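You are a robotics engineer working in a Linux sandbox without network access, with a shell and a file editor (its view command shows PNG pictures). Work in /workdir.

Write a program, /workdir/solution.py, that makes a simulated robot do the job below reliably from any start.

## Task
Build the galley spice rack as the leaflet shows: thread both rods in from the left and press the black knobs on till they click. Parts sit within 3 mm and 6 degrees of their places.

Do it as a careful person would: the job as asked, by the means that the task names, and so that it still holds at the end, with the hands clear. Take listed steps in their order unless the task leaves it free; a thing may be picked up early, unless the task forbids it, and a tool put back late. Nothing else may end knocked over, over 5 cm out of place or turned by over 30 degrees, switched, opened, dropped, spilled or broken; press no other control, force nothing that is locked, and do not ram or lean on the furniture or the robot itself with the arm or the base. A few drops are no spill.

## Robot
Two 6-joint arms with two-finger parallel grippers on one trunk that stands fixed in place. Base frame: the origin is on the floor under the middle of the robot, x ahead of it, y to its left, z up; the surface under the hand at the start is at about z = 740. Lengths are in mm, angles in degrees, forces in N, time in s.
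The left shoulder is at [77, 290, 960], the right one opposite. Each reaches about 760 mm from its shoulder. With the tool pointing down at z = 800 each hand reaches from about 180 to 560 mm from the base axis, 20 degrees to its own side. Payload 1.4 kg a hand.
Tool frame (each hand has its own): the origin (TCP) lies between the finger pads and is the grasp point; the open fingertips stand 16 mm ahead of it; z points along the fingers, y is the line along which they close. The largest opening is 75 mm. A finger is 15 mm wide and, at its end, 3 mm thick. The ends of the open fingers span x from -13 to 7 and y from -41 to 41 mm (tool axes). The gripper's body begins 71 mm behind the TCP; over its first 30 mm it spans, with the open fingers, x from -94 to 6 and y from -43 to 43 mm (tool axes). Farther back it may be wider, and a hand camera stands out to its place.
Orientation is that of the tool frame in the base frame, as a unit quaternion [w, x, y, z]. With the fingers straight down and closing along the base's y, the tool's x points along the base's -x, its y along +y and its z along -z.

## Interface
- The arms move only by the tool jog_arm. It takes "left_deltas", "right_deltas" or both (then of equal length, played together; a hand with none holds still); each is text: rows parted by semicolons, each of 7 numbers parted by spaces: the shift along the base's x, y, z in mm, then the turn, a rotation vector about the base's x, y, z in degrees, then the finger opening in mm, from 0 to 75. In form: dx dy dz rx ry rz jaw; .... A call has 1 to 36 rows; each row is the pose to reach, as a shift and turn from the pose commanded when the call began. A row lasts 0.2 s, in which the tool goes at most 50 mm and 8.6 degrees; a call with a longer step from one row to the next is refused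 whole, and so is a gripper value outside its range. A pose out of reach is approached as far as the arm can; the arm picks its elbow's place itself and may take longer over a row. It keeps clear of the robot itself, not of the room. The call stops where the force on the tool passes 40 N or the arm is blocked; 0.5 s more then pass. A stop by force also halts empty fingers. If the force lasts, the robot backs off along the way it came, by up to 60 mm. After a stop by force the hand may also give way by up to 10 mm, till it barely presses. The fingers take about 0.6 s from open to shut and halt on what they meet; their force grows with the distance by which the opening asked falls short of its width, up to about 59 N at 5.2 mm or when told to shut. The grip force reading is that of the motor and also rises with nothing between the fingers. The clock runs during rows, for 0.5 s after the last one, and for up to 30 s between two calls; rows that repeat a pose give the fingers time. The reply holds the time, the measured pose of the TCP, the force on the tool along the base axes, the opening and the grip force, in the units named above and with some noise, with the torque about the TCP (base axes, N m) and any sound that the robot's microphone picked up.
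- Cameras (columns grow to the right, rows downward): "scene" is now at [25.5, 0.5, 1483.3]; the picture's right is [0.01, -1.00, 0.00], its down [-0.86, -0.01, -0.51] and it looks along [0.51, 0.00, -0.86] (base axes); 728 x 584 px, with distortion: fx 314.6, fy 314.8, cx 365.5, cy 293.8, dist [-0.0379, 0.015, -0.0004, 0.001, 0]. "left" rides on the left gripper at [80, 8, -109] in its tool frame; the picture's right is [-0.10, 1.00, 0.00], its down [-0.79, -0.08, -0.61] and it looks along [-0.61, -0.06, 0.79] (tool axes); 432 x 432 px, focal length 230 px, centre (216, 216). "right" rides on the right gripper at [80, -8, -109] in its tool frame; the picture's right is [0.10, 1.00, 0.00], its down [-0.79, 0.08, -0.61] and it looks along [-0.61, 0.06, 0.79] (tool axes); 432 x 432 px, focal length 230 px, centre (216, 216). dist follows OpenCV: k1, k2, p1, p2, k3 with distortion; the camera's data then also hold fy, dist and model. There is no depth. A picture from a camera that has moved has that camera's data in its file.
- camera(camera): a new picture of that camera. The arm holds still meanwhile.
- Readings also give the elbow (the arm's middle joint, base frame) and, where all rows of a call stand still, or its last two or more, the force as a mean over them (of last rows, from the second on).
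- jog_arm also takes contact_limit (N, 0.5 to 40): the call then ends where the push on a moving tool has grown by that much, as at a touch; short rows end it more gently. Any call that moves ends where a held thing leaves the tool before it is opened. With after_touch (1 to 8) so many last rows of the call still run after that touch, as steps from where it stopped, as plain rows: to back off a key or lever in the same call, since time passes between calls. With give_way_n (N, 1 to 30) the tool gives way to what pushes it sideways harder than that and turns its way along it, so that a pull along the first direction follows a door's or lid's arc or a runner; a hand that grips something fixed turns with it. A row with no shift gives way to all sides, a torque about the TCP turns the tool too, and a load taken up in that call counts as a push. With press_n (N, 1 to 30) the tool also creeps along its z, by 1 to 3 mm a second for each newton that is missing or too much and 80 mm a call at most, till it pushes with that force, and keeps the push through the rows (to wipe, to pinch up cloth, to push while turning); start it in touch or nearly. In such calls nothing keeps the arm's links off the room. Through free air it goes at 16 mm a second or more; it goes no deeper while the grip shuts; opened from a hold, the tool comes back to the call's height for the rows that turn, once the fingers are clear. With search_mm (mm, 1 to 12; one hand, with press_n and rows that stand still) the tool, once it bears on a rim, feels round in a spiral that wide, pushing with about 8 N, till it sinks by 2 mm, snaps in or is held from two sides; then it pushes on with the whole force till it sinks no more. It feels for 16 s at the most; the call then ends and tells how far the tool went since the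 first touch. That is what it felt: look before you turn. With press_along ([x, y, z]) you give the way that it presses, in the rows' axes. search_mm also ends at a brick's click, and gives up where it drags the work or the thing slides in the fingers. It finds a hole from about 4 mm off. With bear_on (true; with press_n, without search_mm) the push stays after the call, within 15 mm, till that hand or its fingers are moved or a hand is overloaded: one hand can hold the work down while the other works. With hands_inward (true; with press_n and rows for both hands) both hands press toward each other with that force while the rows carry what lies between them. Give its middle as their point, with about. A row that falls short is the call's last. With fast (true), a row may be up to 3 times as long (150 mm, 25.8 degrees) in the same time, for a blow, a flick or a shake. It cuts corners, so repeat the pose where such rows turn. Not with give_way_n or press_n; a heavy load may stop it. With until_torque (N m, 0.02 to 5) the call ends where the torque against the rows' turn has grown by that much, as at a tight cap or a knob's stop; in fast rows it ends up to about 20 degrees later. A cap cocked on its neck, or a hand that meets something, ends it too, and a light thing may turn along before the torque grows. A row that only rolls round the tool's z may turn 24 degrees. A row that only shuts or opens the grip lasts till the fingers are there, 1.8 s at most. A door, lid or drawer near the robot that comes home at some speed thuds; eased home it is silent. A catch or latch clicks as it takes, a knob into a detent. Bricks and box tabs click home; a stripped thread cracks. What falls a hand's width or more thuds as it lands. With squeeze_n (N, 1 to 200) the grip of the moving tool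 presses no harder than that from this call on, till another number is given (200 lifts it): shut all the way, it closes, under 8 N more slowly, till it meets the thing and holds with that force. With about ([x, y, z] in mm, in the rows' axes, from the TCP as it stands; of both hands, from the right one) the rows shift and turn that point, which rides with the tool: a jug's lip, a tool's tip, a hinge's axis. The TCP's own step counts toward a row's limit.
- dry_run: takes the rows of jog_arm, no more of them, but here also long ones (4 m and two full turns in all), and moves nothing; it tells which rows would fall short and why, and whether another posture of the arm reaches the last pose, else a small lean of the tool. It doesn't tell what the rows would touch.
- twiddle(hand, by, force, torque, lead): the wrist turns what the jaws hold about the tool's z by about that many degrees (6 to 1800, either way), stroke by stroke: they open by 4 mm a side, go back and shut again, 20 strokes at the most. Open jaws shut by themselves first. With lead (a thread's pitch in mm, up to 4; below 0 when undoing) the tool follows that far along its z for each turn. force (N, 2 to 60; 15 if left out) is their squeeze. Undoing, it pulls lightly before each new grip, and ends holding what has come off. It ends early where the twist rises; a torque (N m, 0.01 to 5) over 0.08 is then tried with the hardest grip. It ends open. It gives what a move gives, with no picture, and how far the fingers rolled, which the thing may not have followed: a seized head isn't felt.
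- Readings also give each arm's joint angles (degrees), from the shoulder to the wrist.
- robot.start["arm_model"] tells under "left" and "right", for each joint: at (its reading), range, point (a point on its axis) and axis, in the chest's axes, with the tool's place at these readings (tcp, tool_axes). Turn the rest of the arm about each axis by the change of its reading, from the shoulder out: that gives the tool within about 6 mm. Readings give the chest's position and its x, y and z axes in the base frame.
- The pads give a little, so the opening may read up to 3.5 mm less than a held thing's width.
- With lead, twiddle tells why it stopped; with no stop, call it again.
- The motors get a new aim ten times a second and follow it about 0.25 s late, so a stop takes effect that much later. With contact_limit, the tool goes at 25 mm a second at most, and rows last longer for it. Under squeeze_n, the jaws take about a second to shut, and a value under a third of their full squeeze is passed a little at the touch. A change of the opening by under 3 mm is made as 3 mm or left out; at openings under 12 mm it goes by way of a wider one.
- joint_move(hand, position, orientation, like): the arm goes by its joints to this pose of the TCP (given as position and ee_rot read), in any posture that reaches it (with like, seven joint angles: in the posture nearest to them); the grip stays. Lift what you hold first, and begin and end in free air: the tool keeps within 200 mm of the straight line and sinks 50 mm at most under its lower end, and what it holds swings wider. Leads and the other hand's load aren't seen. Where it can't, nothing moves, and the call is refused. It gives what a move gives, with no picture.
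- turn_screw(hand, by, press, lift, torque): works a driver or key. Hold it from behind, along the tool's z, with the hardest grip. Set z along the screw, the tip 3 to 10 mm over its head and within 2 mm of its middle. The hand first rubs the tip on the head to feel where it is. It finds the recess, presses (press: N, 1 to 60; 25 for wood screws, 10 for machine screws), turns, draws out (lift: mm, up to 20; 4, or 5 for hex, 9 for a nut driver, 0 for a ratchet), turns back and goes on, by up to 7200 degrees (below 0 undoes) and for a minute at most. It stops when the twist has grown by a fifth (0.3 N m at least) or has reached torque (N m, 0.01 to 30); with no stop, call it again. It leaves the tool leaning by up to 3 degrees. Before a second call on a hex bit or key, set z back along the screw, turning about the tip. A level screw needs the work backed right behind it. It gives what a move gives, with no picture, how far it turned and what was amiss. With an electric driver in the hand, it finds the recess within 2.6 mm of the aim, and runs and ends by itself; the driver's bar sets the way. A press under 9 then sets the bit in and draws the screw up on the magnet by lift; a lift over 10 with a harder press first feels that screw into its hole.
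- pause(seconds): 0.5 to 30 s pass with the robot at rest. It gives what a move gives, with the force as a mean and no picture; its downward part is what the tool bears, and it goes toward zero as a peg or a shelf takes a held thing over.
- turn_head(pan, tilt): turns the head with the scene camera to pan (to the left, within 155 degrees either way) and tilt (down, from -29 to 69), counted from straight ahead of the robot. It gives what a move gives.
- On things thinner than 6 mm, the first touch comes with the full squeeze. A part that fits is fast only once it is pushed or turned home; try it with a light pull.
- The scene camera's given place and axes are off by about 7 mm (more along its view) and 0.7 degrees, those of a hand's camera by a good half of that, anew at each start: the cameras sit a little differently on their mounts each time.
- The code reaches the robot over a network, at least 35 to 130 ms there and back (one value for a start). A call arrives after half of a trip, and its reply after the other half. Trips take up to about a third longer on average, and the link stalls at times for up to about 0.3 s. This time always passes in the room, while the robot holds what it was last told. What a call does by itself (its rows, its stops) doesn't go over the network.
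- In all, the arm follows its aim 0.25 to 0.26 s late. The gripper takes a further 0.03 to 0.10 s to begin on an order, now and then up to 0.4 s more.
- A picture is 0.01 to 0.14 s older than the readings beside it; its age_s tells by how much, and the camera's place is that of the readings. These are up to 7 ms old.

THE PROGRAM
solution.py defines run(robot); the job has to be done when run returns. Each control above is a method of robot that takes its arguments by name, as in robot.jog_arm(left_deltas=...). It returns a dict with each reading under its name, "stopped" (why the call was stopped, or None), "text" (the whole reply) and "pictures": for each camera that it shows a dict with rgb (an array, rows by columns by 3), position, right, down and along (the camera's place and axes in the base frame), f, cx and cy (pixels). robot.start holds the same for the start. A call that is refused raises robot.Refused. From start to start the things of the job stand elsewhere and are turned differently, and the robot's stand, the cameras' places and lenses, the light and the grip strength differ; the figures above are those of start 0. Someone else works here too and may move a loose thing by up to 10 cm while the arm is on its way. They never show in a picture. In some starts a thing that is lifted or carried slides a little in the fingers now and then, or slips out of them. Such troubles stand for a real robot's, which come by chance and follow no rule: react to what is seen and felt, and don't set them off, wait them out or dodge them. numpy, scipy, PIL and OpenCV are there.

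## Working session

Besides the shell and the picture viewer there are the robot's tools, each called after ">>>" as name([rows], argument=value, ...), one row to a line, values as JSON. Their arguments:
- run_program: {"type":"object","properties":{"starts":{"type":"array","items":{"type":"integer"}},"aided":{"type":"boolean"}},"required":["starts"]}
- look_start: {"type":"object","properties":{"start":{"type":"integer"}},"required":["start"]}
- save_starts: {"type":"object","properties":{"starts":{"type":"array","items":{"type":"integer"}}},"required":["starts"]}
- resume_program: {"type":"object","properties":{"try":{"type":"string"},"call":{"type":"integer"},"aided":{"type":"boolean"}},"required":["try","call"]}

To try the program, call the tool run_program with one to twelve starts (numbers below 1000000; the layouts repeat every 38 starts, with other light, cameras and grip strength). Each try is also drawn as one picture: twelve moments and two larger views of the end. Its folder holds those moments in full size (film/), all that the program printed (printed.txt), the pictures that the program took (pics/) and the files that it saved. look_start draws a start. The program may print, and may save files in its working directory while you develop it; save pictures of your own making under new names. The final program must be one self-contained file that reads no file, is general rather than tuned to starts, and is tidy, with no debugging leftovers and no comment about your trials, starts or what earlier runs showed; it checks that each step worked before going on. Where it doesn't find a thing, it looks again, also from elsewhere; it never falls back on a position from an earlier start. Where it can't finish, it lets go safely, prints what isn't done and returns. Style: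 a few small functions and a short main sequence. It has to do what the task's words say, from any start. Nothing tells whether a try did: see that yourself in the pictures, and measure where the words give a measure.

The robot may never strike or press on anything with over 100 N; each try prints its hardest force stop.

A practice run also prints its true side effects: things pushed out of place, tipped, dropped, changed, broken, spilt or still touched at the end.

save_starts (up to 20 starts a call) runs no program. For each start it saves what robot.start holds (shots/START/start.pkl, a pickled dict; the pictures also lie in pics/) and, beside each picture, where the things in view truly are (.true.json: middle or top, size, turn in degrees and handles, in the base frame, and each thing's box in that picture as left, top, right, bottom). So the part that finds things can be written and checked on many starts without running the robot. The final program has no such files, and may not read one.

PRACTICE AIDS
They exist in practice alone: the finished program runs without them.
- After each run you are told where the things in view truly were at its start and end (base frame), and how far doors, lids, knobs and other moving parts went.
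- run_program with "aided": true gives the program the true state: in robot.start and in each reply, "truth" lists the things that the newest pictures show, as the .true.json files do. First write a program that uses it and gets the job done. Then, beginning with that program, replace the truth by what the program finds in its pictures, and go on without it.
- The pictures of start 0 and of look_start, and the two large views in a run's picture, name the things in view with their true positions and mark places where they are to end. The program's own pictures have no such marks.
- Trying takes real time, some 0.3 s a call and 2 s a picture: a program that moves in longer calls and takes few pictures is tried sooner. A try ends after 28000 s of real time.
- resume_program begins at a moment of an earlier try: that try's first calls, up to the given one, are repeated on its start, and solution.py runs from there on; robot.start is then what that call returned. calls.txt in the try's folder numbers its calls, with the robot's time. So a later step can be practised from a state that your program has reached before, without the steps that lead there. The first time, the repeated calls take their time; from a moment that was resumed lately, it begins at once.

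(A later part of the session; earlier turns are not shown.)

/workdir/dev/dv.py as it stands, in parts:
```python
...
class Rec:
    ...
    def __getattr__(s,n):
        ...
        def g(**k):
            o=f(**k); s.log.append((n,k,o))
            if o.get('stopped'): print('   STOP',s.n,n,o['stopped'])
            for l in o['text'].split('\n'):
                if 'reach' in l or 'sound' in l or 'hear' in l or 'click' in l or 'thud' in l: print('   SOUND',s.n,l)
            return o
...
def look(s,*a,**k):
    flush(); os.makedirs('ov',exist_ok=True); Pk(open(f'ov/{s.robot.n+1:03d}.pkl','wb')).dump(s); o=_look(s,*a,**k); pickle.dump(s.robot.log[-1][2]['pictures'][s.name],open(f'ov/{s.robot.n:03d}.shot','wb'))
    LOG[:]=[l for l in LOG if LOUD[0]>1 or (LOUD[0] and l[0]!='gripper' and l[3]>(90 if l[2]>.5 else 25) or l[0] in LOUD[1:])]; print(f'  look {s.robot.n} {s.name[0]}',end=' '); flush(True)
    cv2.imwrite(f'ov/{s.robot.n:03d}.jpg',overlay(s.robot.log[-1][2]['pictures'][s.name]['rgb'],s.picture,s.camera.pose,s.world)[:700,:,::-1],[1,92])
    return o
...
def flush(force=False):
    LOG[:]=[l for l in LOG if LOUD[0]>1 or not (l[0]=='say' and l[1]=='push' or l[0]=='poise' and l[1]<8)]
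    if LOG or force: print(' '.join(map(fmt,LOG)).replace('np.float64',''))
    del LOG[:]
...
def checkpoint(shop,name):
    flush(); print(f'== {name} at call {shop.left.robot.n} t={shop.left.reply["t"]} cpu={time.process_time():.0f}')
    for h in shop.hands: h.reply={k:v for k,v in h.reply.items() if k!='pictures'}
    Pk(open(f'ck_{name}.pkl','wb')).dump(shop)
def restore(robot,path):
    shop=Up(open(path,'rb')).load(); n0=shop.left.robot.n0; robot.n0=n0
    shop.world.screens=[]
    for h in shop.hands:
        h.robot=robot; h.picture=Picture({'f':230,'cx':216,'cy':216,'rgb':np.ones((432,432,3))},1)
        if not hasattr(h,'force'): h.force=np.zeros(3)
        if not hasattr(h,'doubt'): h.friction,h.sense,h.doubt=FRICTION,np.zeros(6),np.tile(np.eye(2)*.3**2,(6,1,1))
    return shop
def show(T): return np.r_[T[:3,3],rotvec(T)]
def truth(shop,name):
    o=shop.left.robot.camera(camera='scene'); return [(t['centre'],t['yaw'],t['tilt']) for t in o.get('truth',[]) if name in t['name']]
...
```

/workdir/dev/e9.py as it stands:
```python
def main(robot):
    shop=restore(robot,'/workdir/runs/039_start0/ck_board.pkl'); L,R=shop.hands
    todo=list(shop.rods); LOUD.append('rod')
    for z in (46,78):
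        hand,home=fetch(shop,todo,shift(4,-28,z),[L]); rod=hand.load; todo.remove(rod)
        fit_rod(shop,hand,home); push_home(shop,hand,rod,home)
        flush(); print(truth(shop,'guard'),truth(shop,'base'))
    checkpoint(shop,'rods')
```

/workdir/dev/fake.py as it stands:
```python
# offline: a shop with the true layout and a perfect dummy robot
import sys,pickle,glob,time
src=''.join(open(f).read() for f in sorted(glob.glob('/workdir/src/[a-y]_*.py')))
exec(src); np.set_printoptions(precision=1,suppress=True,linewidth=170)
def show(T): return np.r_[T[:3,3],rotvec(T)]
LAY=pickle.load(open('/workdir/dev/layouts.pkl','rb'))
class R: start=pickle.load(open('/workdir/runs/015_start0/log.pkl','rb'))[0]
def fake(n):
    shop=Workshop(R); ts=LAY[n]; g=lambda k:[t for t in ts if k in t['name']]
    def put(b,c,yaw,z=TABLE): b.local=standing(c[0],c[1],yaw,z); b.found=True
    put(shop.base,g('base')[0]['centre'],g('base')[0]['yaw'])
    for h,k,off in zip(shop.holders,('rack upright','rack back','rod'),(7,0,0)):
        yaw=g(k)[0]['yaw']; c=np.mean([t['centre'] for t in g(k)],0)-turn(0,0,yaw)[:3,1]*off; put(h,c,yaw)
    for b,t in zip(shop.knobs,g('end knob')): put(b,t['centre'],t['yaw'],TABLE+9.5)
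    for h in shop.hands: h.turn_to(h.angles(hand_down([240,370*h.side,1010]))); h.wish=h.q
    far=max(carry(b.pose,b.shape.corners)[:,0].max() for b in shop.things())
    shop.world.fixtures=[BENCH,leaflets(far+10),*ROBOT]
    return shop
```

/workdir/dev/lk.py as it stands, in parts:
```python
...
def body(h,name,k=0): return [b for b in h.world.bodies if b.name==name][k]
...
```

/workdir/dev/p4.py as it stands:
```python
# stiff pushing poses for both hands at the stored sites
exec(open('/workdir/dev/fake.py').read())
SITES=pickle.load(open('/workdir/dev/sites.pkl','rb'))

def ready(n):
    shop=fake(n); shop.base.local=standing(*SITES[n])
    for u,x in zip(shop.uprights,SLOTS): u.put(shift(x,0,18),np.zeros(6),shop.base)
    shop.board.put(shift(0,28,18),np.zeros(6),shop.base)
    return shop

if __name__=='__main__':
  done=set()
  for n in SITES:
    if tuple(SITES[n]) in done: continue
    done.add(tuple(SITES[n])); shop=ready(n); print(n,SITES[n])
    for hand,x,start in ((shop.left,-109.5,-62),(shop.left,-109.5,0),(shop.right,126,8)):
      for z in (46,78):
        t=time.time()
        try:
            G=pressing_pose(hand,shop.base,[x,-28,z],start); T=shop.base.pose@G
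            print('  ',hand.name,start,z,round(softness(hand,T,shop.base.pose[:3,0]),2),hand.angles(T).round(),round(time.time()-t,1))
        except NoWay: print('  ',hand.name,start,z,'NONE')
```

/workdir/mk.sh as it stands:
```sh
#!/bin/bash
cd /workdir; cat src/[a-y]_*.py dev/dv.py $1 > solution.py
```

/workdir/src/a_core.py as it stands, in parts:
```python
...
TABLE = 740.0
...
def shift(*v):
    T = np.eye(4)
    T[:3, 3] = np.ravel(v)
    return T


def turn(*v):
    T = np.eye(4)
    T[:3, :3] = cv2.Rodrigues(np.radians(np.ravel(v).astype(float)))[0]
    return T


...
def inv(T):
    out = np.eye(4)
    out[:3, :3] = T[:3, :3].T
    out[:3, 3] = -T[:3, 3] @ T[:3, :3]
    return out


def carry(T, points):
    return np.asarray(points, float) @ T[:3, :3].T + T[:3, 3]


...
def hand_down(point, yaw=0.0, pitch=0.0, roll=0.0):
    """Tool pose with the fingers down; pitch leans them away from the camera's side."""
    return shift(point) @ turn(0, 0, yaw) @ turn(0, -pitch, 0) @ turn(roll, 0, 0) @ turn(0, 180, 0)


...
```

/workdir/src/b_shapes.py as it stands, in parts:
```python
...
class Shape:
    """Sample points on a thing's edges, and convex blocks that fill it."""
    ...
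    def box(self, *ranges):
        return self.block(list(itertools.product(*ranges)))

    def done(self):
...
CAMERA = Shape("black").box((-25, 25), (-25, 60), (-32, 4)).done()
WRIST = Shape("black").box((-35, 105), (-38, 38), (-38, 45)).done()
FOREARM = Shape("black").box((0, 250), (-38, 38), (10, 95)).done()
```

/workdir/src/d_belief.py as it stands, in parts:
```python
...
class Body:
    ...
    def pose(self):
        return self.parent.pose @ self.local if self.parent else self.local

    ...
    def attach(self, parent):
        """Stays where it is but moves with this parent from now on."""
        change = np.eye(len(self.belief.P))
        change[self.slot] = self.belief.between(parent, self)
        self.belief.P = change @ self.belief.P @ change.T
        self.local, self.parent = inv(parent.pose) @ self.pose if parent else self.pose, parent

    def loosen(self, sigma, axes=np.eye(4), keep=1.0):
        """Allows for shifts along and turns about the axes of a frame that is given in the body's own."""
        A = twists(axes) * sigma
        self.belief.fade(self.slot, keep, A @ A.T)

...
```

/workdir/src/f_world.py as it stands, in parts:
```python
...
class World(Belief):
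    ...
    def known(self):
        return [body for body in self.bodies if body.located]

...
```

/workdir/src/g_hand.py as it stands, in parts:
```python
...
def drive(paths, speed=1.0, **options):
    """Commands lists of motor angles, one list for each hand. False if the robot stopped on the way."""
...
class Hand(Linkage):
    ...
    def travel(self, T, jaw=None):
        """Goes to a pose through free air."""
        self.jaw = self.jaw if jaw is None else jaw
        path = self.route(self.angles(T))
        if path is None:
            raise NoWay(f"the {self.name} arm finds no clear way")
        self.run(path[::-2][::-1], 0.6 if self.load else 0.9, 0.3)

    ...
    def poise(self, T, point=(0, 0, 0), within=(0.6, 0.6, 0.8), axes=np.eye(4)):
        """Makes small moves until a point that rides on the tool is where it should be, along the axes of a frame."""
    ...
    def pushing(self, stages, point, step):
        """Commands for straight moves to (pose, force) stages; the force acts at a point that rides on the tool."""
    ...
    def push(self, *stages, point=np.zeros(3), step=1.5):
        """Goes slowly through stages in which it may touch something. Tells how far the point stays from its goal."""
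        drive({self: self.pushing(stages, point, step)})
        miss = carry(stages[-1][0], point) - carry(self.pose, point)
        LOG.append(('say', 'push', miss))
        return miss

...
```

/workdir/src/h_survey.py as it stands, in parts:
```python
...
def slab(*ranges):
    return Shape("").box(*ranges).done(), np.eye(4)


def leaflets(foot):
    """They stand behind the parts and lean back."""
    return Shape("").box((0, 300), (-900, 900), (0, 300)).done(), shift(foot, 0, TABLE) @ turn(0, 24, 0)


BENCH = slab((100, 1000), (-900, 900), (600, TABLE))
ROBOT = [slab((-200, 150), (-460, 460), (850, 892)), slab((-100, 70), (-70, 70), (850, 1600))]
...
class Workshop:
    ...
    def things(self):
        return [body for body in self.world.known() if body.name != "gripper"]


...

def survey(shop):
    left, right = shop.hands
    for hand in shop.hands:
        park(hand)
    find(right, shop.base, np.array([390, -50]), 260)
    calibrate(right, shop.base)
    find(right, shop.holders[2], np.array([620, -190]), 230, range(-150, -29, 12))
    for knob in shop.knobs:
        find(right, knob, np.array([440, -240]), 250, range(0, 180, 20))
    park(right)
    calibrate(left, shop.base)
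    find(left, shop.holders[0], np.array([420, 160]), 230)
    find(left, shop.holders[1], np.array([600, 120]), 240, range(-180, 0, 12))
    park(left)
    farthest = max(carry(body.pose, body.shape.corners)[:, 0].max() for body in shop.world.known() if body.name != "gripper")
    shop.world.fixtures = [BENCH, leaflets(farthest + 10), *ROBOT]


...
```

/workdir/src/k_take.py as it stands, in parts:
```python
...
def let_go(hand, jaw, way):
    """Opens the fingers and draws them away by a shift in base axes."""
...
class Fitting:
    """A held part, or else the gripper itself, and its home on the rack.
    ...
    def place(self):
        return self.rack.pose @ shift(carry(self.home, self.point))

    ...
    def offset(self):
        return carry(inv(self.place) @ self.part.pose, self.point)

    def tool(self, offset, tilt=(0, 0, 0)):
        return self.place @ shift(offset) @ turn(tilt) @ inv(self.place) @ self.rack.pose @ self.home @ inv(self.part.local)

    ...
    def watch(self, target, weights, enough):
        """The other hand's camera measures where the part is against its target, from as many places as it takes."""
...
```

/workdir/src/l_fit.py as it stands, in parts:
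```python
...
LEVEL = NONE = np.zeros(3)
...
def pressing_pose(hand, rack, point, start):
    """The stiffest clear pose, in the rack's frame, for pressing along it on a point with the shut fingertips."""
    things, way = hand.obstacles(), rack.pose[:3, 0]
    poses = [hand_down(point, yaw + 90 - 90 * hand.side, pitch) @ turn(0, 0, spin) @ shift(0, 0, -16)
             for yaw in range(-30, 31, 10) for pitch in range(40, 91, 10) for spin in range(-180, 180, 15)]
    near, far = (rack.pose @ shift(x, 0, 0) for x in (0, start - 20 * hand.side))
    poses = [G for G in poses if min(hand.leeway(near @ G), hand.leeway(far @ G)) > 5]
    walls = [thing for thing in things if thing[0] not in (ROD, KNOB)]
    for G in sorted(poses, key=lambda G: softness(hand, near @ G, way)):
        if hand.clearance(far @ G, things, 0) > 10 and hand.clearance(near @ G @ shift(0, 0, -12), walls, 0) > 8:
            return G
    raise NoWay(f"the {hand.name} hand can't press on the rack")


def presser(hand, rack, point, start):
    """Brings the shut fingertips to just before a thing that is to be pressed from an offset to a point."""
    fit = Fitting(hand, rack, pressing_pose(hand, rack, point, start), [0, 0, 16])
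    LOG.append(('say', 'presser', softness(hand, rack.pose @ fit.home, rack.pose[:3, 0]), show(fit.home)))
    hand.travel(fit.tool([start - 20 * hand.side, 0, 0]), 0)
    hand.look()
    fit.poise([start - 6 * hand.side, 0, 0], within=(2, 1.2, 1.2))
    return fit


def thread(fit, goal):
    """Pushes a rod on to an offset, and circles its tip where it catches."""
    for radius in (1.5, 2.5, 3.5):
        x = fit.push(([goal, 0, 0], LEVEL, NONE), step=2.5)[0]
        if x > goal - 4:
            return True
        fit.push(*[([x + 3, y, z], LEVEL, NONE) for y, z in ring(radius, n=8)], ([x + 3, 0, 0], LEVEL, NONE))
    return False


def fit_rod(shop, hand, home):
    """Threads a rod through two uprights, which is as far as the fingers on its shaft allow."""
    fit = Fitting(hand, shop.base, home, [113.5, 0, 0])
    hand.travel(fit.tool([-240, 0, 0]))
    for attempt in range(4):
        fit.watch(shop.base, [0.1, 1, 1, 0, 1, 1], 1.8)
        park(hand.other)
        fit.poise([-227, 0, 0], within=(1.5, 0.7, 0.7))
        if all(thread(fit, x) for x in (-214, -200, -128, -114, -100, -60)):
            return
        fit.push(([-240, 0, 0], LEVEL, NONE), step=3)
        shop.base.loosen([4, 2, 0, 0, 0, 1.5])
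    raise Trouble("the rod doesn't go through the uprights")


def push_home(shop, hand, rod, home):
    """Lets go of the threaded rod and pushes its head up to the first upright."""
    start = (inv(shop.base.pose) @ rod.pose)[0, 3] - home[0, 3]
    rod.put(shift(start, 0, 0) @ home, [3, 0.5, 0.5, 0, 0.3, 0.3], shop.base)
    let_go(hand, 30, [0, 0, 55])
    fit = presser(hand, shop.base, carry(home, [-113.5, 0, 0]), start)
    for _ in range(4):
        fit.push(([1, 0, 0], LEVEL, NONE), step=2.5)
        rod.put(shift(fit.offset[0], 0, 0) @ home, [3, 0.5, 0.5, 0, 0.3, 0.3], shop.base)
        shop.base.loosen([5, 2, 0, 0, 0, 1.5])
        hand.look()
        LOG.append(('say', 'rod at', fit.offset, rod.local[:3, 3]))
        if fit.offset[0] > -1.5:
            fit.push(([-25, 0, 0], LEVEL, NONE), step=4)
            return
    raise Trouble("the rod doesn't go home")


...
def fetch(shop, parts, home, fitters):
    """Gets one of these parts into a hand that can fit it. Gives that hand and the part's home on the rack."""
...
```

View /workdir/pics/m.png

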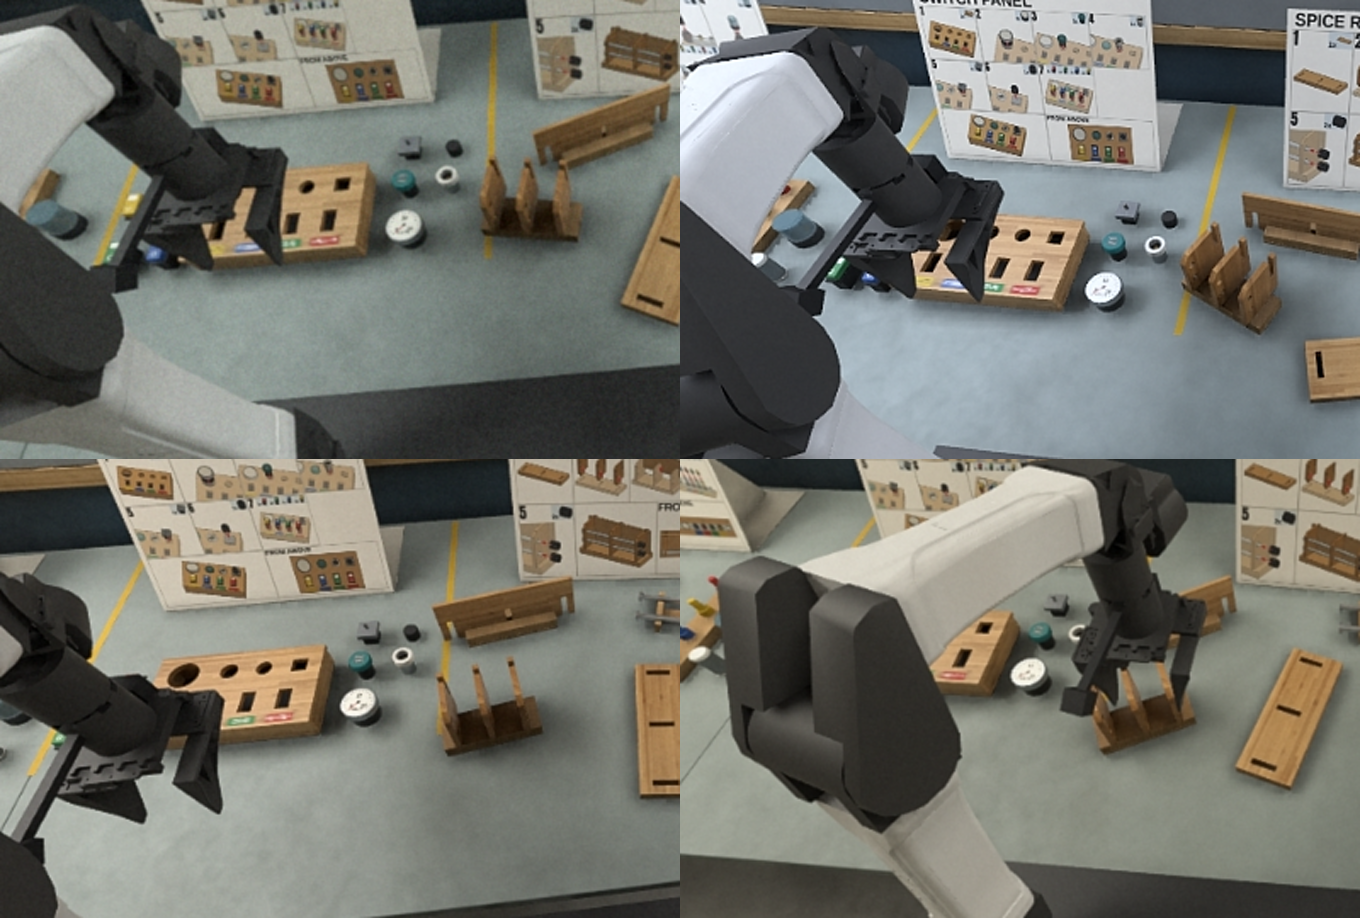

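```bash
cd /workdir; python3 - <<'E'
s=open('src/b_shapes.py').read()
s=s.replace('WRIST = Shape("black").box((-35, 105), (-38, 38), (-38, 45)).done()','WRIST = Shape("black").box((-35, 105), (-38, 38), (-38, 45)).box((38, 110), (-35, 35), (0, 102)).done()')
open('src/b_shapes.py','w').write(s)
s=open('src/h_survey.py').read()
s=s.replace('''    farthest = max(carry(body.pose, body.shape.corners)[:, 0].max() for body in shop.world.known() if body.name != "gripper")
    shop.world.fixtures = [BENCH, leaflets(farthest + 10), *ROBOT]
''','''    fence(shop)
''')
s=s.replace('''def survey(shop):''','''def fence(shop):
    """Marks as out of bounds the leaflets behind the job's things and the other job's parts to their left."""
    x, y, _ = np.vstack([carry(body.pose, body.shape.corners) for body in shop.things()]).max(0)
    shop.world.fixtures = [BENCH, leaflets(x + 10), slab((390, 900), (max(y + 5, 200), 900), (600, TABLE + 52)), *ROBOT]


def survey(shop):''')
open('src/h_survey.py','w').write(s)
s=open('dev/fake.py').read()
s=s.replace('''    far=max(carry(b.pose,b.shape.corners)[:,0].max() for b in shop.things())
    shop.world.fixtures=[BENCH,leaflets(far+10),*ROBOT]
''','''    fence(shop)
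''')
open('dev/fake.py','w').write(s)
s=open('dev/dv.py').read()
s=s.replace("if 'reach' in l or","if 'reach' in l or 'leant' in l or")
open('dev/dv.py','w').write(s)
s=open('src/l_fit.py').read()
s=s.replace('''    start = (inv(shop.base.pose) @ rod.pose)[0, 3] - home[0, 3]
    rod.put(shift(start, 0, 0) @ home, [3, 0.5, 0.5, 0, 0.3, 0.3], shop.base)
    let_go(hand, 30, [0, 0, 55])
''','''    rod.attach(None)
    shop.base.loosen([8, 3, 0, 0, 0, 1.5])
    let_go(hand, 30, [0, 0, 55])
    hand.look()
    start = (inv(shop.base.pose) @ rod.pose)[0, 3] - home[0, 3]
    rod.put(shift(start, 0, 0) @ home, [3, 0.5, 0.5, 0, 0.3, 0.3], shop.base)
''')
open('src/l_fit.py','w').write(s)
E
python3 dev/p4.py | awk '/NONE/{print} /^[0-9]/{printf "\n%s", $0} /^ /{printf " %s", $4}'; sed -i 's/L,R=shop.hands$/L,R=shop.hands; fence(shop)/' dev/e9.py; ./mk.sh dev/e9.py
```

```text
0 [280.   0. -90.] 1.04 0.52 0.81 0.49 0.48 0.49
2 [280.   0. 270.] 1.04 0.52 0.81 0.49 0.48 0.49
4 [290. -60. 270.] 0.94 0.72 0.94 0.71 1.12 0.79
6 [ 280. -100.  -90.] 1.2 0.94 1.2 0.91 1.35 0.96
7 [290. -20. 270.] 1.16 0.6 0.83 0.57 1.06 0.6
9 [280. -20. -90.] 1.12 0.55 0.51 0.52 1.01 0.56
15 [ 260.  -100.   -82.5] 1.63 1.31 1.63 1.31 1.57 1.1
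19 [270.   0. -90.] 0.76 0.55 0.76 0.49 0.44 0.45
26 [290. -60. -90.] 1.42 0.72 0.94 0.72 1.12 0.79
35 [ 280. -100.  270.] 1.2 0.94 1.2 0.94 1.35 0.96
```

>>> resume_program(try="039_start0", call=224, aided=true)

```text
start 0: the program ran to its end; ended at 734 s after 53 calls; force stops 0; side effects: sr rail1 is still touched; picture: runs/045_start0/film.png
truly, at the start (base frame, mm): spice rack base middle [385.0, 5.0, 749.0], turned 62.0 degrees; rack upright middle [469.0, 289.0, 797.0], turned -104.0 degrees; rack upright middle [457.0, 239.0, 797.0], turned -104.0 degrees; rack upright middle [444.0, 188.0, 797.0], turned -104.0 degrees; rack back board middle [598.0, 96.0, 788.0], turned -89.0 degrees; guard rail rod middle [559.0, -191.0, 761.0], turned -72.0 degrees; guard rail rod middle [605.0, -177.0, 761.0], turned -72.0 degrees; rail end knob middle [353.0, -186.0, 750.0], turned 58.0 degrees; rail end knob middle [393.0, -256.0, 750.0], turned 80.0 degrees; upright holder middle [450.0, 241.0, 751.0], turned -104.0 degrees; rail rest middle [581.0, -182.0, 751.0], turned -72.0 degrees; back board holder middle [598.0, 96.0, 752.0], turned -89.0 degrees; power outlet middle [515.0, 380.0, 760.0], turned -90.0 degrees; battery gauge middle [430.0, 440.0, 759.0], turned -90.0 degrees; charging outlet middle [515.0, 450.0, 760.0], turned -90.0 degrees; dimmer knob middle [590.0, 380.0, 750.0], turned -90.0 degrees
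truly, at the end (base frame, mm): spice rack base middle [277.0, -19.0, 749.0], turned -85.0 degrees; rack upright middle [269.0, 80.0, 793.0], turned -85.0 degrees; rack upright middle [278.0, -19.0, 792.0], turned -86.0 degrees; rack upright middle [286.0, -118.0, 792.0], turned -86.0 degrees; rack back board middle [305.0, -17.0, 801.0], turned -85.0 degrees; guard rail rod middle [250.0, -25.0, 785.0], turned -175.0 degrees; guard rail rod middle [605.0, -177.0, 761.0], turned -151.0 degrees; rail end knob middle [353.0, -186.0, 750.0], turned 58.0 degrees; rail end knob middle [393.0, -256.0, 750.0], turned 80.0 degrees; upright holder middle [449.0, 241.0, 751.0], turned -105.0 degrees; back board holder middle [607.0, 98.0, 752.0], turned -82.0 degrees; power outlet middle [515.0, 380.0, 760.0], turned -90.0 degrees; charging outlet middle [515.0, 450.0, 760.0], turned -90.0 degrees; dimmer knob middle [590.0, 380.0, 750.0], turned -90.0 degrees; rail rest middle [581.0, -182.0, 751.0], turned -72.0 degrees
[take rod left 19.54 [-94.5   -2.17   3.75  10.45 145.55  39.  ]]
  look 227 l rod:0.45/54/0.1 rod:0.51/52/0.7
  look 229 l [nudged 0 999 rod rest 0.47 0.57 [-2.92  1.74 -0.39 -0.04  0.04  0.01]] rod:0.50/60/1.8 rod:0.48/60/0.5
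[doubt 26.91]
  look 237 r base:0.58/160/0.3 back boar:0.81/126/0.5 rod:0.68/105/1.2 rod:0.48/7/0.2
[doubt 4.17]
  look 239 r upright:0.78/126/2.0 rod:0.71/66/0.6
[doubt 1.57] [at [-216.    -0.1    0.1] [-0.1 -0.2 -0.1]] [at [-200.1    0.3    1. ] [-0.1 -0.1 -0.3]] [at [-130.3   -0.4    0.7] [-0.   0.  -0.3]] [at [-115.1   -0.6    1.3] [ 0.2  0.3 -0. ]] [at [-100.8   -0.    -0.2] [ 0.3  0.3 -0.1]] [at [-64.4   0.6  -0.3] [-0.3 -0.1  0.4]] [at [-64.4   0.2  -0.1] [-0.3 -0.1  0.4]] [at [-62.9   0.3   0.2] [-0.4 -0.   0.3]]
  look 259 l base*:0.68/204/2.3
[presser 1.05 [-121.76  -28.     56.28 -156.29   20.58  -72.88]]
  look 261 l upright h:0.79/127/2.6 upright:0.82/122/2.0 back boar:0.87/116/0.3 rod:0.33/76/0.7
[poise 8 [ 0.1 -1.5  0.2]] [at [-0.4  0.2 -1.7] [ 0.2 -0.2 -0.6]]
  look 271 l base*:0.62/431/4.6 back boar:0.84/136/0.9 upright:0.81/114/1.0 rod:0.38/51/4.7
[rod at [-6.27  2.64 -1.6 ] [ -1.05 -28.16  45.94]] [at [ 0.5 -0.5 -0.9] [-0.3 -0.1 -0.6]]
  look 273 l base*:0.69/427/5.5 back boar:0.80/166/0.5 upright:0.84/105/0.8 rod:0.41/49/5.5
[rod at [-6.13  2.79 -0.82] [ -0.99 -28.09  45.94]] [at [-0.2 -0.9 -0.8] [-0.  -0.  -0.5]]
  look 275 l base*:0.73/432/4.8 back boar:0.80/165/0.4 upright:0.82/112/0.6 rod:0.39/50/4.7
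[rod at [-6.17  2.08 -0.85] [ -0.91 -28.09  45.94]] [at [ 0.1 -1.3 -0.3] [-0.1  0.  -0.7]]
  look 277 l base*:0.74/431/5.3 back boar:0.81/167/0.4 upright:0.84/108/0.5 rod:0.37/49/0.3
[rod at [-6.14  1.71 -0.33] [  3.93 -28.14  45.98]]
Traceback (most recent call last):
  File "solution.py", line 1835, in run
    try: main(robot)
         ~~~~^^^^^^^
  File "solution.py", line 1847, in main
    fit_rod(shop,hand,home); push_home(shop,hand,rod,home)
                             ~~~~~~~~~^^^^^^^^^^^^^^^^^^^^
  File "solution.py", line 1730, in push_home
    raise Trouble("the rod doesn't go home")
<run_path>.Trouble: the rod doesn't go home
```

```bash
cd /workdir; python3 - <<'E'
s=open('src/l_fit.py').read()
s=s.replace('''    poses = [hand_down(point, yaw + 90 - 90 * hand.side, pitch) @ turn(0, 0, spin) @ shift(0, 0, -16)
             for yaw in range(-30, 31, 10) for pitch in range(40, 91, 10) for spin in range(-180, 180, 15)]
''','''    poses = [hand_down(point, yaw + 90 - 90 * hand.side, pitch) @ turn(0, 0, spin)
             for yaw in range(-30, 31, 10) for pitch in range(40, 91, 10) for spin in range(-180, 180, 15)]
    poses = [G @ shift(-np.clip(G[0, :3] * 60 * hand.side, [-6.8, -2.8, 16], [6.8, 2.8, 16])) for G in poses]
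''')
s=s.replace('''    fit = Fitting(hand, rack, pressing_pose(hand, rack, point, start), [0, 0, 16])
''','''    G = pressing_pose(hand, rack, point, start)
    fit = Fitting(hand, rack, G, carry(inv(G), point))
''')
s=s.replace("fit.poise([start - 6 * hand.side, 0, 0], within=(2, 1.2, 1.2))","fit.poise([start - 6 * hand.side, 0, 0], within=(3, 2, 2))")
s=s.replace('''        if fit.offset[0] > -1.5:
''','''        if fit.offset[0] > -2:
            rod.put(home, [1, 0.4, 0.4, 0, 0.2, 0.2], shop.base)
''')
s=s.replace("for x in (-214, -200, -128, -114, -100, -60))","for x in (-214, -200, -128, -114, -100, -65))")
s=s.replace("if x > goal - 4:","if x > goal - 5:")
open('src/l_fit.py','w').write(s)
E
sed -i 's/for z in (46,78)/for z in (45.3,77.3)/' dev/e9.py; ./mk.sh dev/e9.py
```

```text
(no output)
```

>>> resume_program(try="039_start0", call=224, aided=true)

```text
start 0: the program ran to its end; ended at 844 s after 93 calls; force stops 0; side effects: none; picture: runs/046_start0/film.png
truly, at the start (base frame, mm): spice rack base middle [385.0, 5.0, 749.0], turned 62.0 degrees; rack upright middle [469.0, 289.0, 797.0], turned -104.0 degrees; rack upright middle [457.0, 239.0, 797.0], turned -104.0 degrees; rack upright middle [444.0, 188.0, 797.0], turned -104.0 degrees; rack back board middle [598.0, 96.0, 788.0], turned -89.0 degrees; guard rail rod middle [559.0, -191.0, 761.0], turned -72.0 degrees; guard rail rod middle [605.0, -177.0, 761.0], turned -72.0 degrees; rail end knob middle [353.0, -186.0, 750.0], turned 58.0 degrees; rail end knob middle [393.0, -256.0, 750.0], turned 80.0 degrees; upright holder middle [450.0, 241.0, 751.0], turned -104.0 degrees; rail rest middle [581.0, -182.0, 751.0], turned -72.0 degrees; back board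 holder middle [598.0, 96.0, 752.0], turned -89.0 degrees; power outlet middle [515.0, 380.0, 760.0], turned -90.0 degrees; battery gauge middle [430.0, 440.0, 759.0], turned -90.0 degrees; charging outlet middle [515.0, 450.0, 760.0], turned -90.0 degrees; dimmer knob middle [590.0, 380.0, 750.0], turned -90.0 degrees
truly, at the end (base frame, mm): spice rack base middle [277.0, 1.0, 749.0], turned -90.0 degrees; rack upright middle [278.0, 101.0, 793.0], turned -90.0 degrees; rack upright middle [278.0, 1.0, 792.0], turned -90.0 degrees; rack upright middle [277.0, -99.0, 793.0], turned -90.0 degrees; rack back board middle [306.0, 1.0, 801.0], turned -90.0 degrees; guard rail rod middle [250.0, -2.0, 785.0], turned 180.0 degrees; guard rail rod middle [250.0, -2.0, 817.0], turned 180.0 degrees; rail end knob middle [353.0, -186.0, 750.0], turned 58.0 degrees; rail end knob middle [393.0, -256.0, 750.0], turned 80.0 degrees; upright holder middle [449.0, 241.0, 751.0], turned -105.0 degrees; battery gauge middle [430.0, 440.0, 759.0], turned -90.0 degrees; power outlet middle [515.0, 380.0, 760.0], turned -90.0 degrees; back board holder middle [607.0, 98.0, 752.0], turned -82.0 degrees; charging outlet middle [515.0, 450.0, 760.0], turned -90.0 degrees; dimmer knob middle [590.0, 380.0, 750.0], turned -90.0 degrees
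-0.03  0.02 -0.  ]] rod:0.49/61/1.7 rod:0.62/60/0.7
[doubt 26.89]
  look 243 r base:0.55/160/0.5 back boar:0.82/137/0.4 rod:0.43/99/1.8 upright h:0.80/90/0.4 rod:0.59/7/0.2
[doubt 4.32]
  look 245 r upright:0.82/105/1.4 rod:0.85/39/0.5
[doubt 2.02]
  look 247 r base:0.69/165/0.9 back boar:0.87/126/0.5 upright h:0.81/117/0.8 upright:0.91/102/0.3 rod:0.49/39/1.6 rod:0.77/20/0.3
[doubt 1.76] [at [-215.1    0.8   -1.4] [-0.  -0.2 -0.1]] [at [-200.4   -0.7   -1.1] [-0.4 -0.1 -0.2]] [at [-129.    -0.9   -1.2] [-0.4  0.2  0.2]] [at [-113.6   -0.6   -0.3] [-0.4 -0.2 -0.1]] [at [-101.3    0.6   -0.6] [-0.2 -0.1  0.2]] [at [-66.7   0.3  -1.2] [-0.3  0.1  0.4]]
  look 262 l base*:0.63/199/1.7
[presser 1.03 [-126.44  -28.94   50.   -156.29   20.58  -72.88]]
  look 264 l upright h:0.85/123/2.4 upright:0.78/116/1.8 back boar:0.85/107/0.4 rod:0.31/71/0.9
[at [ 0.1  1.4 -0.3] [ 0.3 -0.1 -0.2]]
  look 269 l base*:0.63/433/1.5 back boar:0.83/140/0.9 upright:0.82/127/1.0 rod:0.39/55/5.2
[rod at [-1.7   1.29  0.02] [ -1.05 -28.05  45.24]] [at [-22.9   1.1  -0.2] [-0.  -0.  -0.3]]
[([250.0, -1.0, 785.0], 180.0, 90), ([605.0, -177.0, 761.0], -111.0, 90)] [([277.0, 2.0, 749.0], -90.0, 0)]
[take rod left 13.17 [-95.54  -1.77   3.06  14.56 131.21  35.16]]
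  look 276 l rod rest:0.59/90/3.3 rod:0.51/34/0.6
  look 278 l rod rest:0.46/64/0.6 rod:0.60/26/0.5
[doubt 26.91]
  look 291 r back boar:0.84/112/0.8 base:0.63/134/0.5 upright:0.92/106/0.2 rod:0.74/88/0.9 rod:0.62/87/2.7
[doubt 3.93]
  look 293 r base:0.78/112/1.1 back boar:0.91/133/0.4 upright:0.86/91/0.3 rod:0.35/86/0.4 rod:0.91/50/0.6
[doubt 1.59] [at [-214.4   -0.5    0.9] [ 0.   0.1 -0.1]] [at [-201.2    0.2    0.5] [-0.   0.1 -0.1]] [at [-129.7   -0.3   -0. ] [-0.1  0.2  0. ]] [at [-114.7    0.2   -0.2] [-0.2  0.   0.2]] [at [-101.2   -0.7    0.1] [-0.2  0.2  0.1]] [at [-67.   -0.3   0. ] [-0.2 -0.   0.2]]
  look 307 l base*:0.67/285/1.0 upright:0.75/105/0.4 rod:0.29/14/0.1
[presser 0.68 [-126.76  -28.     79.41 -155.88    0.    -90.  ]]
  look 310 l upright:0.89/114/1.9 back boar:0.72/105/0.4 upright h:0.88/97/1.3 rod:0.36/77/0.4 rod:0.50/8/0.1
[at [ 0.5  3.1 -0.1] [ 1.  -0.8  0.6]]
  look 314 l base*:0.71/454/1.3 back boar:0.86/134/0.7 upright:0.82/105/0.3 upright:0.83/97/0.8 rod:0.29/76/1.3
[rod at [-1.1   3.39  0.06] [  4.48 -28.    77.3 ]] [at [-23.1   2.1  -0.4] [ 0.1 -0.6  0.4]]
[([250.0, -2.0, 785.0], 180.0, 90), ([250.0, -2.0, 817.0], 180.0, 90)] [([277.0, 1.0, 749.0], -90.0, 0)]
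== rods at call 317 t=844.2 cpu=18
```

```bash
cd /workdir
sed -i 's/if fit.offset\[0\] > -2:/if fit.offset[0] > -2.5:/' src/l_fit.py
cat > dev/e10.py <<'E'
def press(fits,force):
    paths={}
    for fit in fits:
        h=fit.hand; paths[h]=h.pushing([(h.pose,fit.place[:3,0]*h.side*force)],fit.tip,1.5)
    n=max(map(len,paths.values()))
    drive({h:p+p[-1:]*(n-len(p)) for h,p in paths.items()})
    flush(); print('press',force,[(f.offset.round(1),f.hand.reply[f.hand.name+'_wrist_force']) for f in fits])
def main(robot):
    shop=restore(robot,'/workdir/runs/046_start0/ck_rods.pkl'); L,R=shop.hands; LOUD.append('knob')
    todo=list(shop.knobs); z=45.3
    hand,home=fetch(shop,todo,shift(116,-28,z)@turn(0,0,180),[R]); knob=hand.load
    fit=Fitting(hand,shop.base,home,[10,0,0]); hand.travel(fit.tool([35,0,0]))
    fit.watch(shop.base,[.2,1,1,0,.1,.1],.6); flush(); print(truth(shop,'end knob'),show(knob.pose),truth(shop,'base'),show(shop.base.pose))
    back=presser(L,shop.base,[-109.5,-28,z],0); back.push(([-1,0,0],LEVEL,NONE))
    checkpoint(shop,'knob1')
    fit.poise([15,0,0],within=(1.5,.6,.6))
    for x in (9,4,0): fit.push(([x,0,0],LEVEL,NONE))
    for F in (2,4,6): press([back,fit],F)
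    print(truth(shop,'end knob'),truth(shop,'guard'),truth(shop,'base'))
    press([back,fit],0)
    knob.attach(shop.base); let_go(hand,38,shop.base.pose[:3,:3]@[25,0,35])
    print(truth(shop,'end knob'),truth(shop,'guard'),truth(shop,'base')); R.look(); checkpoint(shop,'knob2')
E
./mk.sh dev/e10.py
```

```text
(no output)
```

>>> resume_program(try="046_start0", call=317, aided=true)

```text
start 0: the program ran to its end; ended at 942 s after 51 calls; force stops 0; side effects: sr rail1 is still touched; picture: runs/047_start0/film.png
truly, at the start (base frame, mm): spice rack base middle [385.0, 5.0, 749.0], turned 62.0 degrees; rack upright middle [469.0, 289.0, 797.0], turned -104.0 degrees; rack upright middle [457.0, 239.0, 797.0], turned -104.0 degrees; rack upright middle [444.0, 188.0, 797.0], turned -104.0 degrees; rack back board middle [598.0, 96.0, 788.0], turned -89.0 degrees; guard rail rod middle [559.0, -191.0, 761.0], turned -72.0 degrees; guard rail rod middle [605.0, -177.0, 761.0], turned -72.0 degrees; rail end knob middle [353.0, -186.0, 750.0], turned 58.0 degrees; rail end knob middle [393.0, -256.0, 750.0], turned 80.0 degrees; upright holder middle [450.0, 241.0, 751.0], turned -104.0 degrees; rail rest middle [581.0, -182.0, 751.0], turned -72.0 degrees; back board holder middle [598.0, 96.0, 752.0], turned -89.0 degrees; power outlet middle [515.0, 380.0, 760.0], turned -90.0 degrees; battery gauge middle [430.0, 440.0, 759.0], turned -90.0 degrees; charging outlet middle [515.0, 450.0, 760.0], turned -90.0 degrees; dimmer knob middle [590.0, 380.0, 750.0], turned -90.0 degrees
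truly, at the end (base frame, mm): spice rack base middle [277.0, 1.0, 749.0], turned -90.0 degrees; rack upright middle [278.0, 101.0, 793.0], turned -90.0 degrees; rack upright middle [278.0, 1.0, 792.0], turned -90.0 degrees; rack upright middle [278.0, -99.0, 792.0], turned -90.0 degrees; rack back board middle [306.0, 1.0, 801.0], turned -90.0 degrees; guard rail rod middle [250.0, -2.0, 785.0], turned 180.0 degrees; guard rail rod middle [250.0, -2.0, 817.0], turned -180.0 degrees; rail end knob middle [353.0, -186.0, 750.0], turned 58.0 degrees; rail end knob middle [250.0, -117.0, 785.0], turned 180.0 degrees; upright holder middle [449.0, 241.0, 751.0], turned -105.0 degrees; rail rest middle [581.0, -181.0, 751.0], turned -72.0 degrees; back board holder middle [607.0, 98.0, 752.0], turned -82.0 degrees; battery gauge middle [430.0, 440.0, 759.0], turned -90.0 degrees; power outlet middle [515.0, 380.0, 760.0], turned -90.0 degrees; charging outlet middle [515.0, 450.0, 760.0], turned -90.0 degrees; dimmer knob middle [590.0, 380.0, 750.0], turned -90.0 degrees
[take knob right 24.62 [ -7.82   0.    11.8  171.67  -0.    54.13]]
  look 320 r rod rest:0.84/135/2.5 knob:0.82/47/0.9 knob:0.83/33/0.2
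  look 322 r [nudged 0 999 knob 0.63 0.77 [ 1.65  0.47  0.22 -0.    0.01 -0.42]] knob:0.80/58/1.3 knob:0.77/37/0.1
[doubt 4.32]
  look 333 l base:0.53/106/1.0 rod:0.69/94/0.5 upright:0.73/93/0.0 upright:0.89/92/0.4 knob:0.54/20/0.7
[doubt 1.63]
  look 335 l back boar:0.78/190/1.2 upright:0.82/123/0.6 rod:0.61/117/0.5 upright:0.69/116/0.3 upright:0.86/113/0.2 rod:0.50/106/0.2 base:0.46/98/0.3 knob:0.58/27/0.3
[doubt 1.19]
  look 337 l base:0.59/124/1.9 back boar:0.81/95/0.4 knob:0.55/22/0.5 knob:0.48/15/0.3
[doubt 1.06]
  look 339 l back boar:0.79/135/2.9 base:0.46/124/0.6 rod:0.40/81/0.0 rod:0.41/77/0.5 knob:0.73/18/0.3 knob:0.50/22/0.4
[([353.0, -186.0, 750.0], 58.0, 90), ([243.0, -144.0, 783.0], 180.0, 90)] [ 242.9  -146.85  782.98   36.41   35.34   84.12] [([277.0, 1.0, 749.0], -90.0, 0)] [277.86  -1.59 740.02   0.01   0.04 -90.62]
[presser 1.02 [-126.44  -28.94   50.   -156.29   20.58  -72.88]]
  look 343 l back boar:0.81/140/0.7 upright:0.88/102/0.3 rod:0.37/69/0.3 rod:0.48/37/0.3
[at [-2.6  0.9 -0.5] [ 0.3 -0.  -0. ]]
== knob1 at call 346 t=913.4 cpu=14
[at [11.6  2.6  0.1] [-0.2 -0.2 -0.4]] [at [ 7.1 -0.6  0.9] [ 0.  -0.2 -0.3]] [at [2.4 1.2 0.4] [-0.2  0.1 -0. ]]
press 2 [(array([-2.2,  0.5, -0.1]), [-0.8, 0.5, 0.2]), (array([2.8, 1.7, 0.8]), [-1.9, -0.7, -1.0])]
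press 4 [(array([-1.5,  0.4,  1.2]), [-0.8, 1.1, -1.9]), (array([1. , 2.3, 2.4]), [0.1, -1.4, -1.9])]
press 6 [(array([-1.1, -0. ,  1.8]), [-2.4, 3.6, -0.9]), (array([0.4, 2.5, 2.8]), [1.4, -2.8, -1.6])]
[([353.0, -186.0, 750.0], 58.0, 90), ([251.0, -116.0, 787.0], 179.0, 90)] [([251.0, -2.0, 786.0], -180.0, 90), ([250.0, -2.0, 817.0], -180.0, 90)] [([277.0, 1.0, 749.0], -90.0, 0)]
press 0 [(array([-1.6,  0.3,  1.5]), [0.3, 2.0, 0.0]), (array([1.4, 2.6, 2.6]), [-0.4, -0.3, -1.9])]
[([353.0, -186.0, 750.0], 58.0, 90), ([250.0, -117.0, 785.0], 180.0, 90)] [([250.0, -2.0, 785.0], 180.0, 90), ([250.0, -2.0, 817.0], -180.0, 90)] [([277.0, 1.0, 749.0], -90.0, 0)]
  look 368 r base:0.66/130/0.6 upright:0.76/124/0.7 back boar:0.91/110/0.7 rod:0.45/53/2.0 rod:0.35/38/0.2 knob:0.79/35/0.7 knob:0.27/33/0.4
== knob2 at call 368 t=942.2 cpu=14
```

```bash
cd /workdir; python3 - <<'E'
s=open('dev/e10.py').read()
s=s[:s.index('def main')]+'''def main(robot):
    shop=restore(robot,'/workdir/runs/047_start0/ck_knob2.pkl'); L,R=shop.hands; z=45.3
    G=inv(shop.base.pose)@L.pose; c=np.array([-6.8,0,16]); back=Fitting(L,shop.base,shift([-109.5,-28,z]-carry(G,c))@G,c)
    fit=presser(R,shop.base,[126,-28,z],4); fit.push(([2,0,0],LEVEL,NONE))
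    for F in (4,8,11,14,17,20,23,26,29,32):
        press([back,fit],F); t=L.reply['text']
        if 'click' in t or L.reply['stopped']: print([l for l in t.split('\\n') if not l.startswith(('left','right'))],[k for k in L.reply if not k.startswith(('left','right'))]); break
    print(truth(shop,'end knob'),truth(shop,'guard'),truth(shop,'base'))
    press([back,fit],0); fit.push(([25,0,0],LEVEL,NONE),step=4); back.push(([-25,0,0],LEVEL,NONE),step=4); R.look()
'''
open('dev/e11.py','w').write(s)
E
./mk.sh dev/e11.py
```

```text
(no output)
```

>>> resume_program(try="047_start0", call=368, aided=true)

```text
start 0: the program ran to its end; ended at 989 s after 21 calls; force stops 0; side effects: none; picture: runs/048_start0/film.png
truly, at the start (base frame, mm): spice rack base middle [385.0, 5.0, 749.0], turned 62.0 degrees; rack upright middle [469.0, 289.0, 797.0], turned -104.0 degrees; rack upright middle [457.0, 239.0, 797.0], turned -104.0 degrees; rack upright middle [444.0, 188.0, 797.0], turned -104.0 degrees; rack back board middle [598.0, 96.0, 788.0], turned -89.0 degrees; guard rail rod middle [559.0, -191.0, 761.0], turned -72.0 degrees; guard rail rod middle [605.0, -177.0, 761.0], turned -72.0 degrees; rail end knob middle [353.0, -186.0, 750.0], turned 58.0 degrees; rail end knob middle [393.0, -256.0, 750.0], turned 80.0 degrees; upright holder middle [450.0, 241.0, 751.0], turned -104.0 degrees; rail rest middle [581.0, -182.0, 751.0], turned -72.0 degrees; back board holder middle [598.0, 96.0, 752.0], turned -89.0 degrees; power outlet middle [515.0, 380.0, 760.0], turned -90.0 degrees; battery gauge middle [430.0, 440.0, 759.0], turned -90.0 degrees; charging outlet middle [515.0, 450.0, 760.0], turned -90.0 degrees; dimmer knob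 middle [590.0, 380.0, 750.0], turned -90.0 degrees
truly, at the end (base frame, mm): spice rack base middle [300.0, 26.0, 749.0], turned -98.0 degrees; rack upright middle [315.0, 124.0, 793.0], turned -97.0 degrees; rack upright middle [301.0, 26.0, 792.0], turned -97.0 degrees; rack upright middle [288.0, -73.0, 793.0], turned -98.0 degrees; rack back board middle [329.0, 22.0, 801.0], turned -98.0 degrees; guard rail rod middle [273.0, 26.0, 785.0], turned 172.0 degrees; guard rail rod middle [273.0, 26.0, 817.0], turned 172.0 degrees; rail end knob middle [353.0, -186.0, 750.0], turned 58.0 degrees; rail end knob middle [257.0, -90.0, 784.0], turned 18.0 degrees; upright holder middle [449.0, 241.0, 751.0], turned -105.0 degrees; rail rest middle [581.0, -181.0, 751.0], turned -72.0 degrees; battery gauge middle [430.0, 440.0, 759.0], turned -90.0 degrees; power outlet middle [515.0, 380.0, 760.0], turned -90.0 degrees; back board holder middle [607.0, 98.0, 752.0], turned -82.0 degrees; charging outlet middle [515.0, 450.0, 760.0], turned -90.0 degrees; dimmer knob middle [590.0, 380.0, 750.0], turned -90.0 degrees
[presser 0.98 [ 142.63  -28.     50.38   -0.   -130.     -0.  ]]
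  look 370 r upright:0.80/130/2.1 back boar:0.74/100/0.2 base:0.80/98/0.3 knob:0.37/52/2.0 rod:0.30/30/0.3
[at [ 0.8 -0.6 -0.6] [0.1 0.1 0.1]]
press 4 [(array([-9.6,  1.7, -8.5]), [0.0, 2.9, -1.7]), (array([ 0.1, -0. , -0.4]), [-0.5, -5.4, -0.3])]
press 8 [(array([-9.5,  2. , -8.1]), [-1.0, 6.0, -1.6]), (array([-0.5,  0.6, -0.2]), [-1.2, -8.7, 1.8])]
press 11 [(array([-9.2,  2. , -7.8]), [-1.0, 9.1, -1.1]), (array([-1. ,  2.7, -0. ]), [-1.7, -9.5, 3.6])]
press 14 [(array([-8.6,  1.7, -7.3]), [-1.7, 11.8, -1.6]), (array([-1.6,  8.5,  1. ]), [-2.9, -10.3, 2.7])]
press 17 [(array([ 7.5, -3.5,  8.5]), [-1.8, 4.7, 0.8]), (array([-14. ,   3.7,  15.8]), [-2.7, -0.8, 1.5])]
press 20 [(array([ 9.6, -4.4, 11.7]), [-2.6, 16.0, 1.7]), (array([-15.3,   3.4,  16.8]), [-2.1, -16.9, 1.4])]
press 23 [(array([10.1, -4.6, 12.1]), [-1.0, 21.4, 0.5]), (array([-15.7,   4.5,  17.2]), [-2.5, -21.0, 1.7])]
press 26 [(array([10.9, -5.2, 12.4]), [-3.7, 23.1, -0.2]), (array([-16.4,   8.2,  17.9]), [-1.9, -23.8, 1.6])]
press 29 [(array([ 12.9, -13.3,  14.7]), [-2.9, 23.3, -0.9]), (array([-17.2,  19.6,  19.8]), [-0.6, -22.1, 0.2])]
press 32 [(array([ 32.8, -24.5,  43. ]), [-2.2, 3.7, -2.4]), (array([-41.2,  12.9,  52.1]), [2.4, -2.9, 1.2])]
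[([353.0, -186.0, 750.0], 58.0, 90), ([262.0, -102.0, 784.0], 24.0, 101)] [([263.0, 15.0, 786.0], 179.0, 90), ([263.0, 14.0, 818.0], 179.0, 90)] [([290.0, 18.0, 749.0], -90.0, 0)]
press 0 [(array([ 35.7, -22. ,  50. ]), [0.9, -1.7, -0.9]), (array([-46.5,  14.5,  58.7]), [0.9, 1.5, 0.8])]
[at [21.7 -2.2 -0.1] [0.9 0.6 0.3]] [at [-23.2  -0.5   3.8] [-0.1  0.8 -0.3]]
  look 389 r upright:0.09/130/0.6 back boar:0.20/105/1.3 base:0.01/86/0.2 knob:0.10/52/1.2 rod:0.07/33/0.4
```

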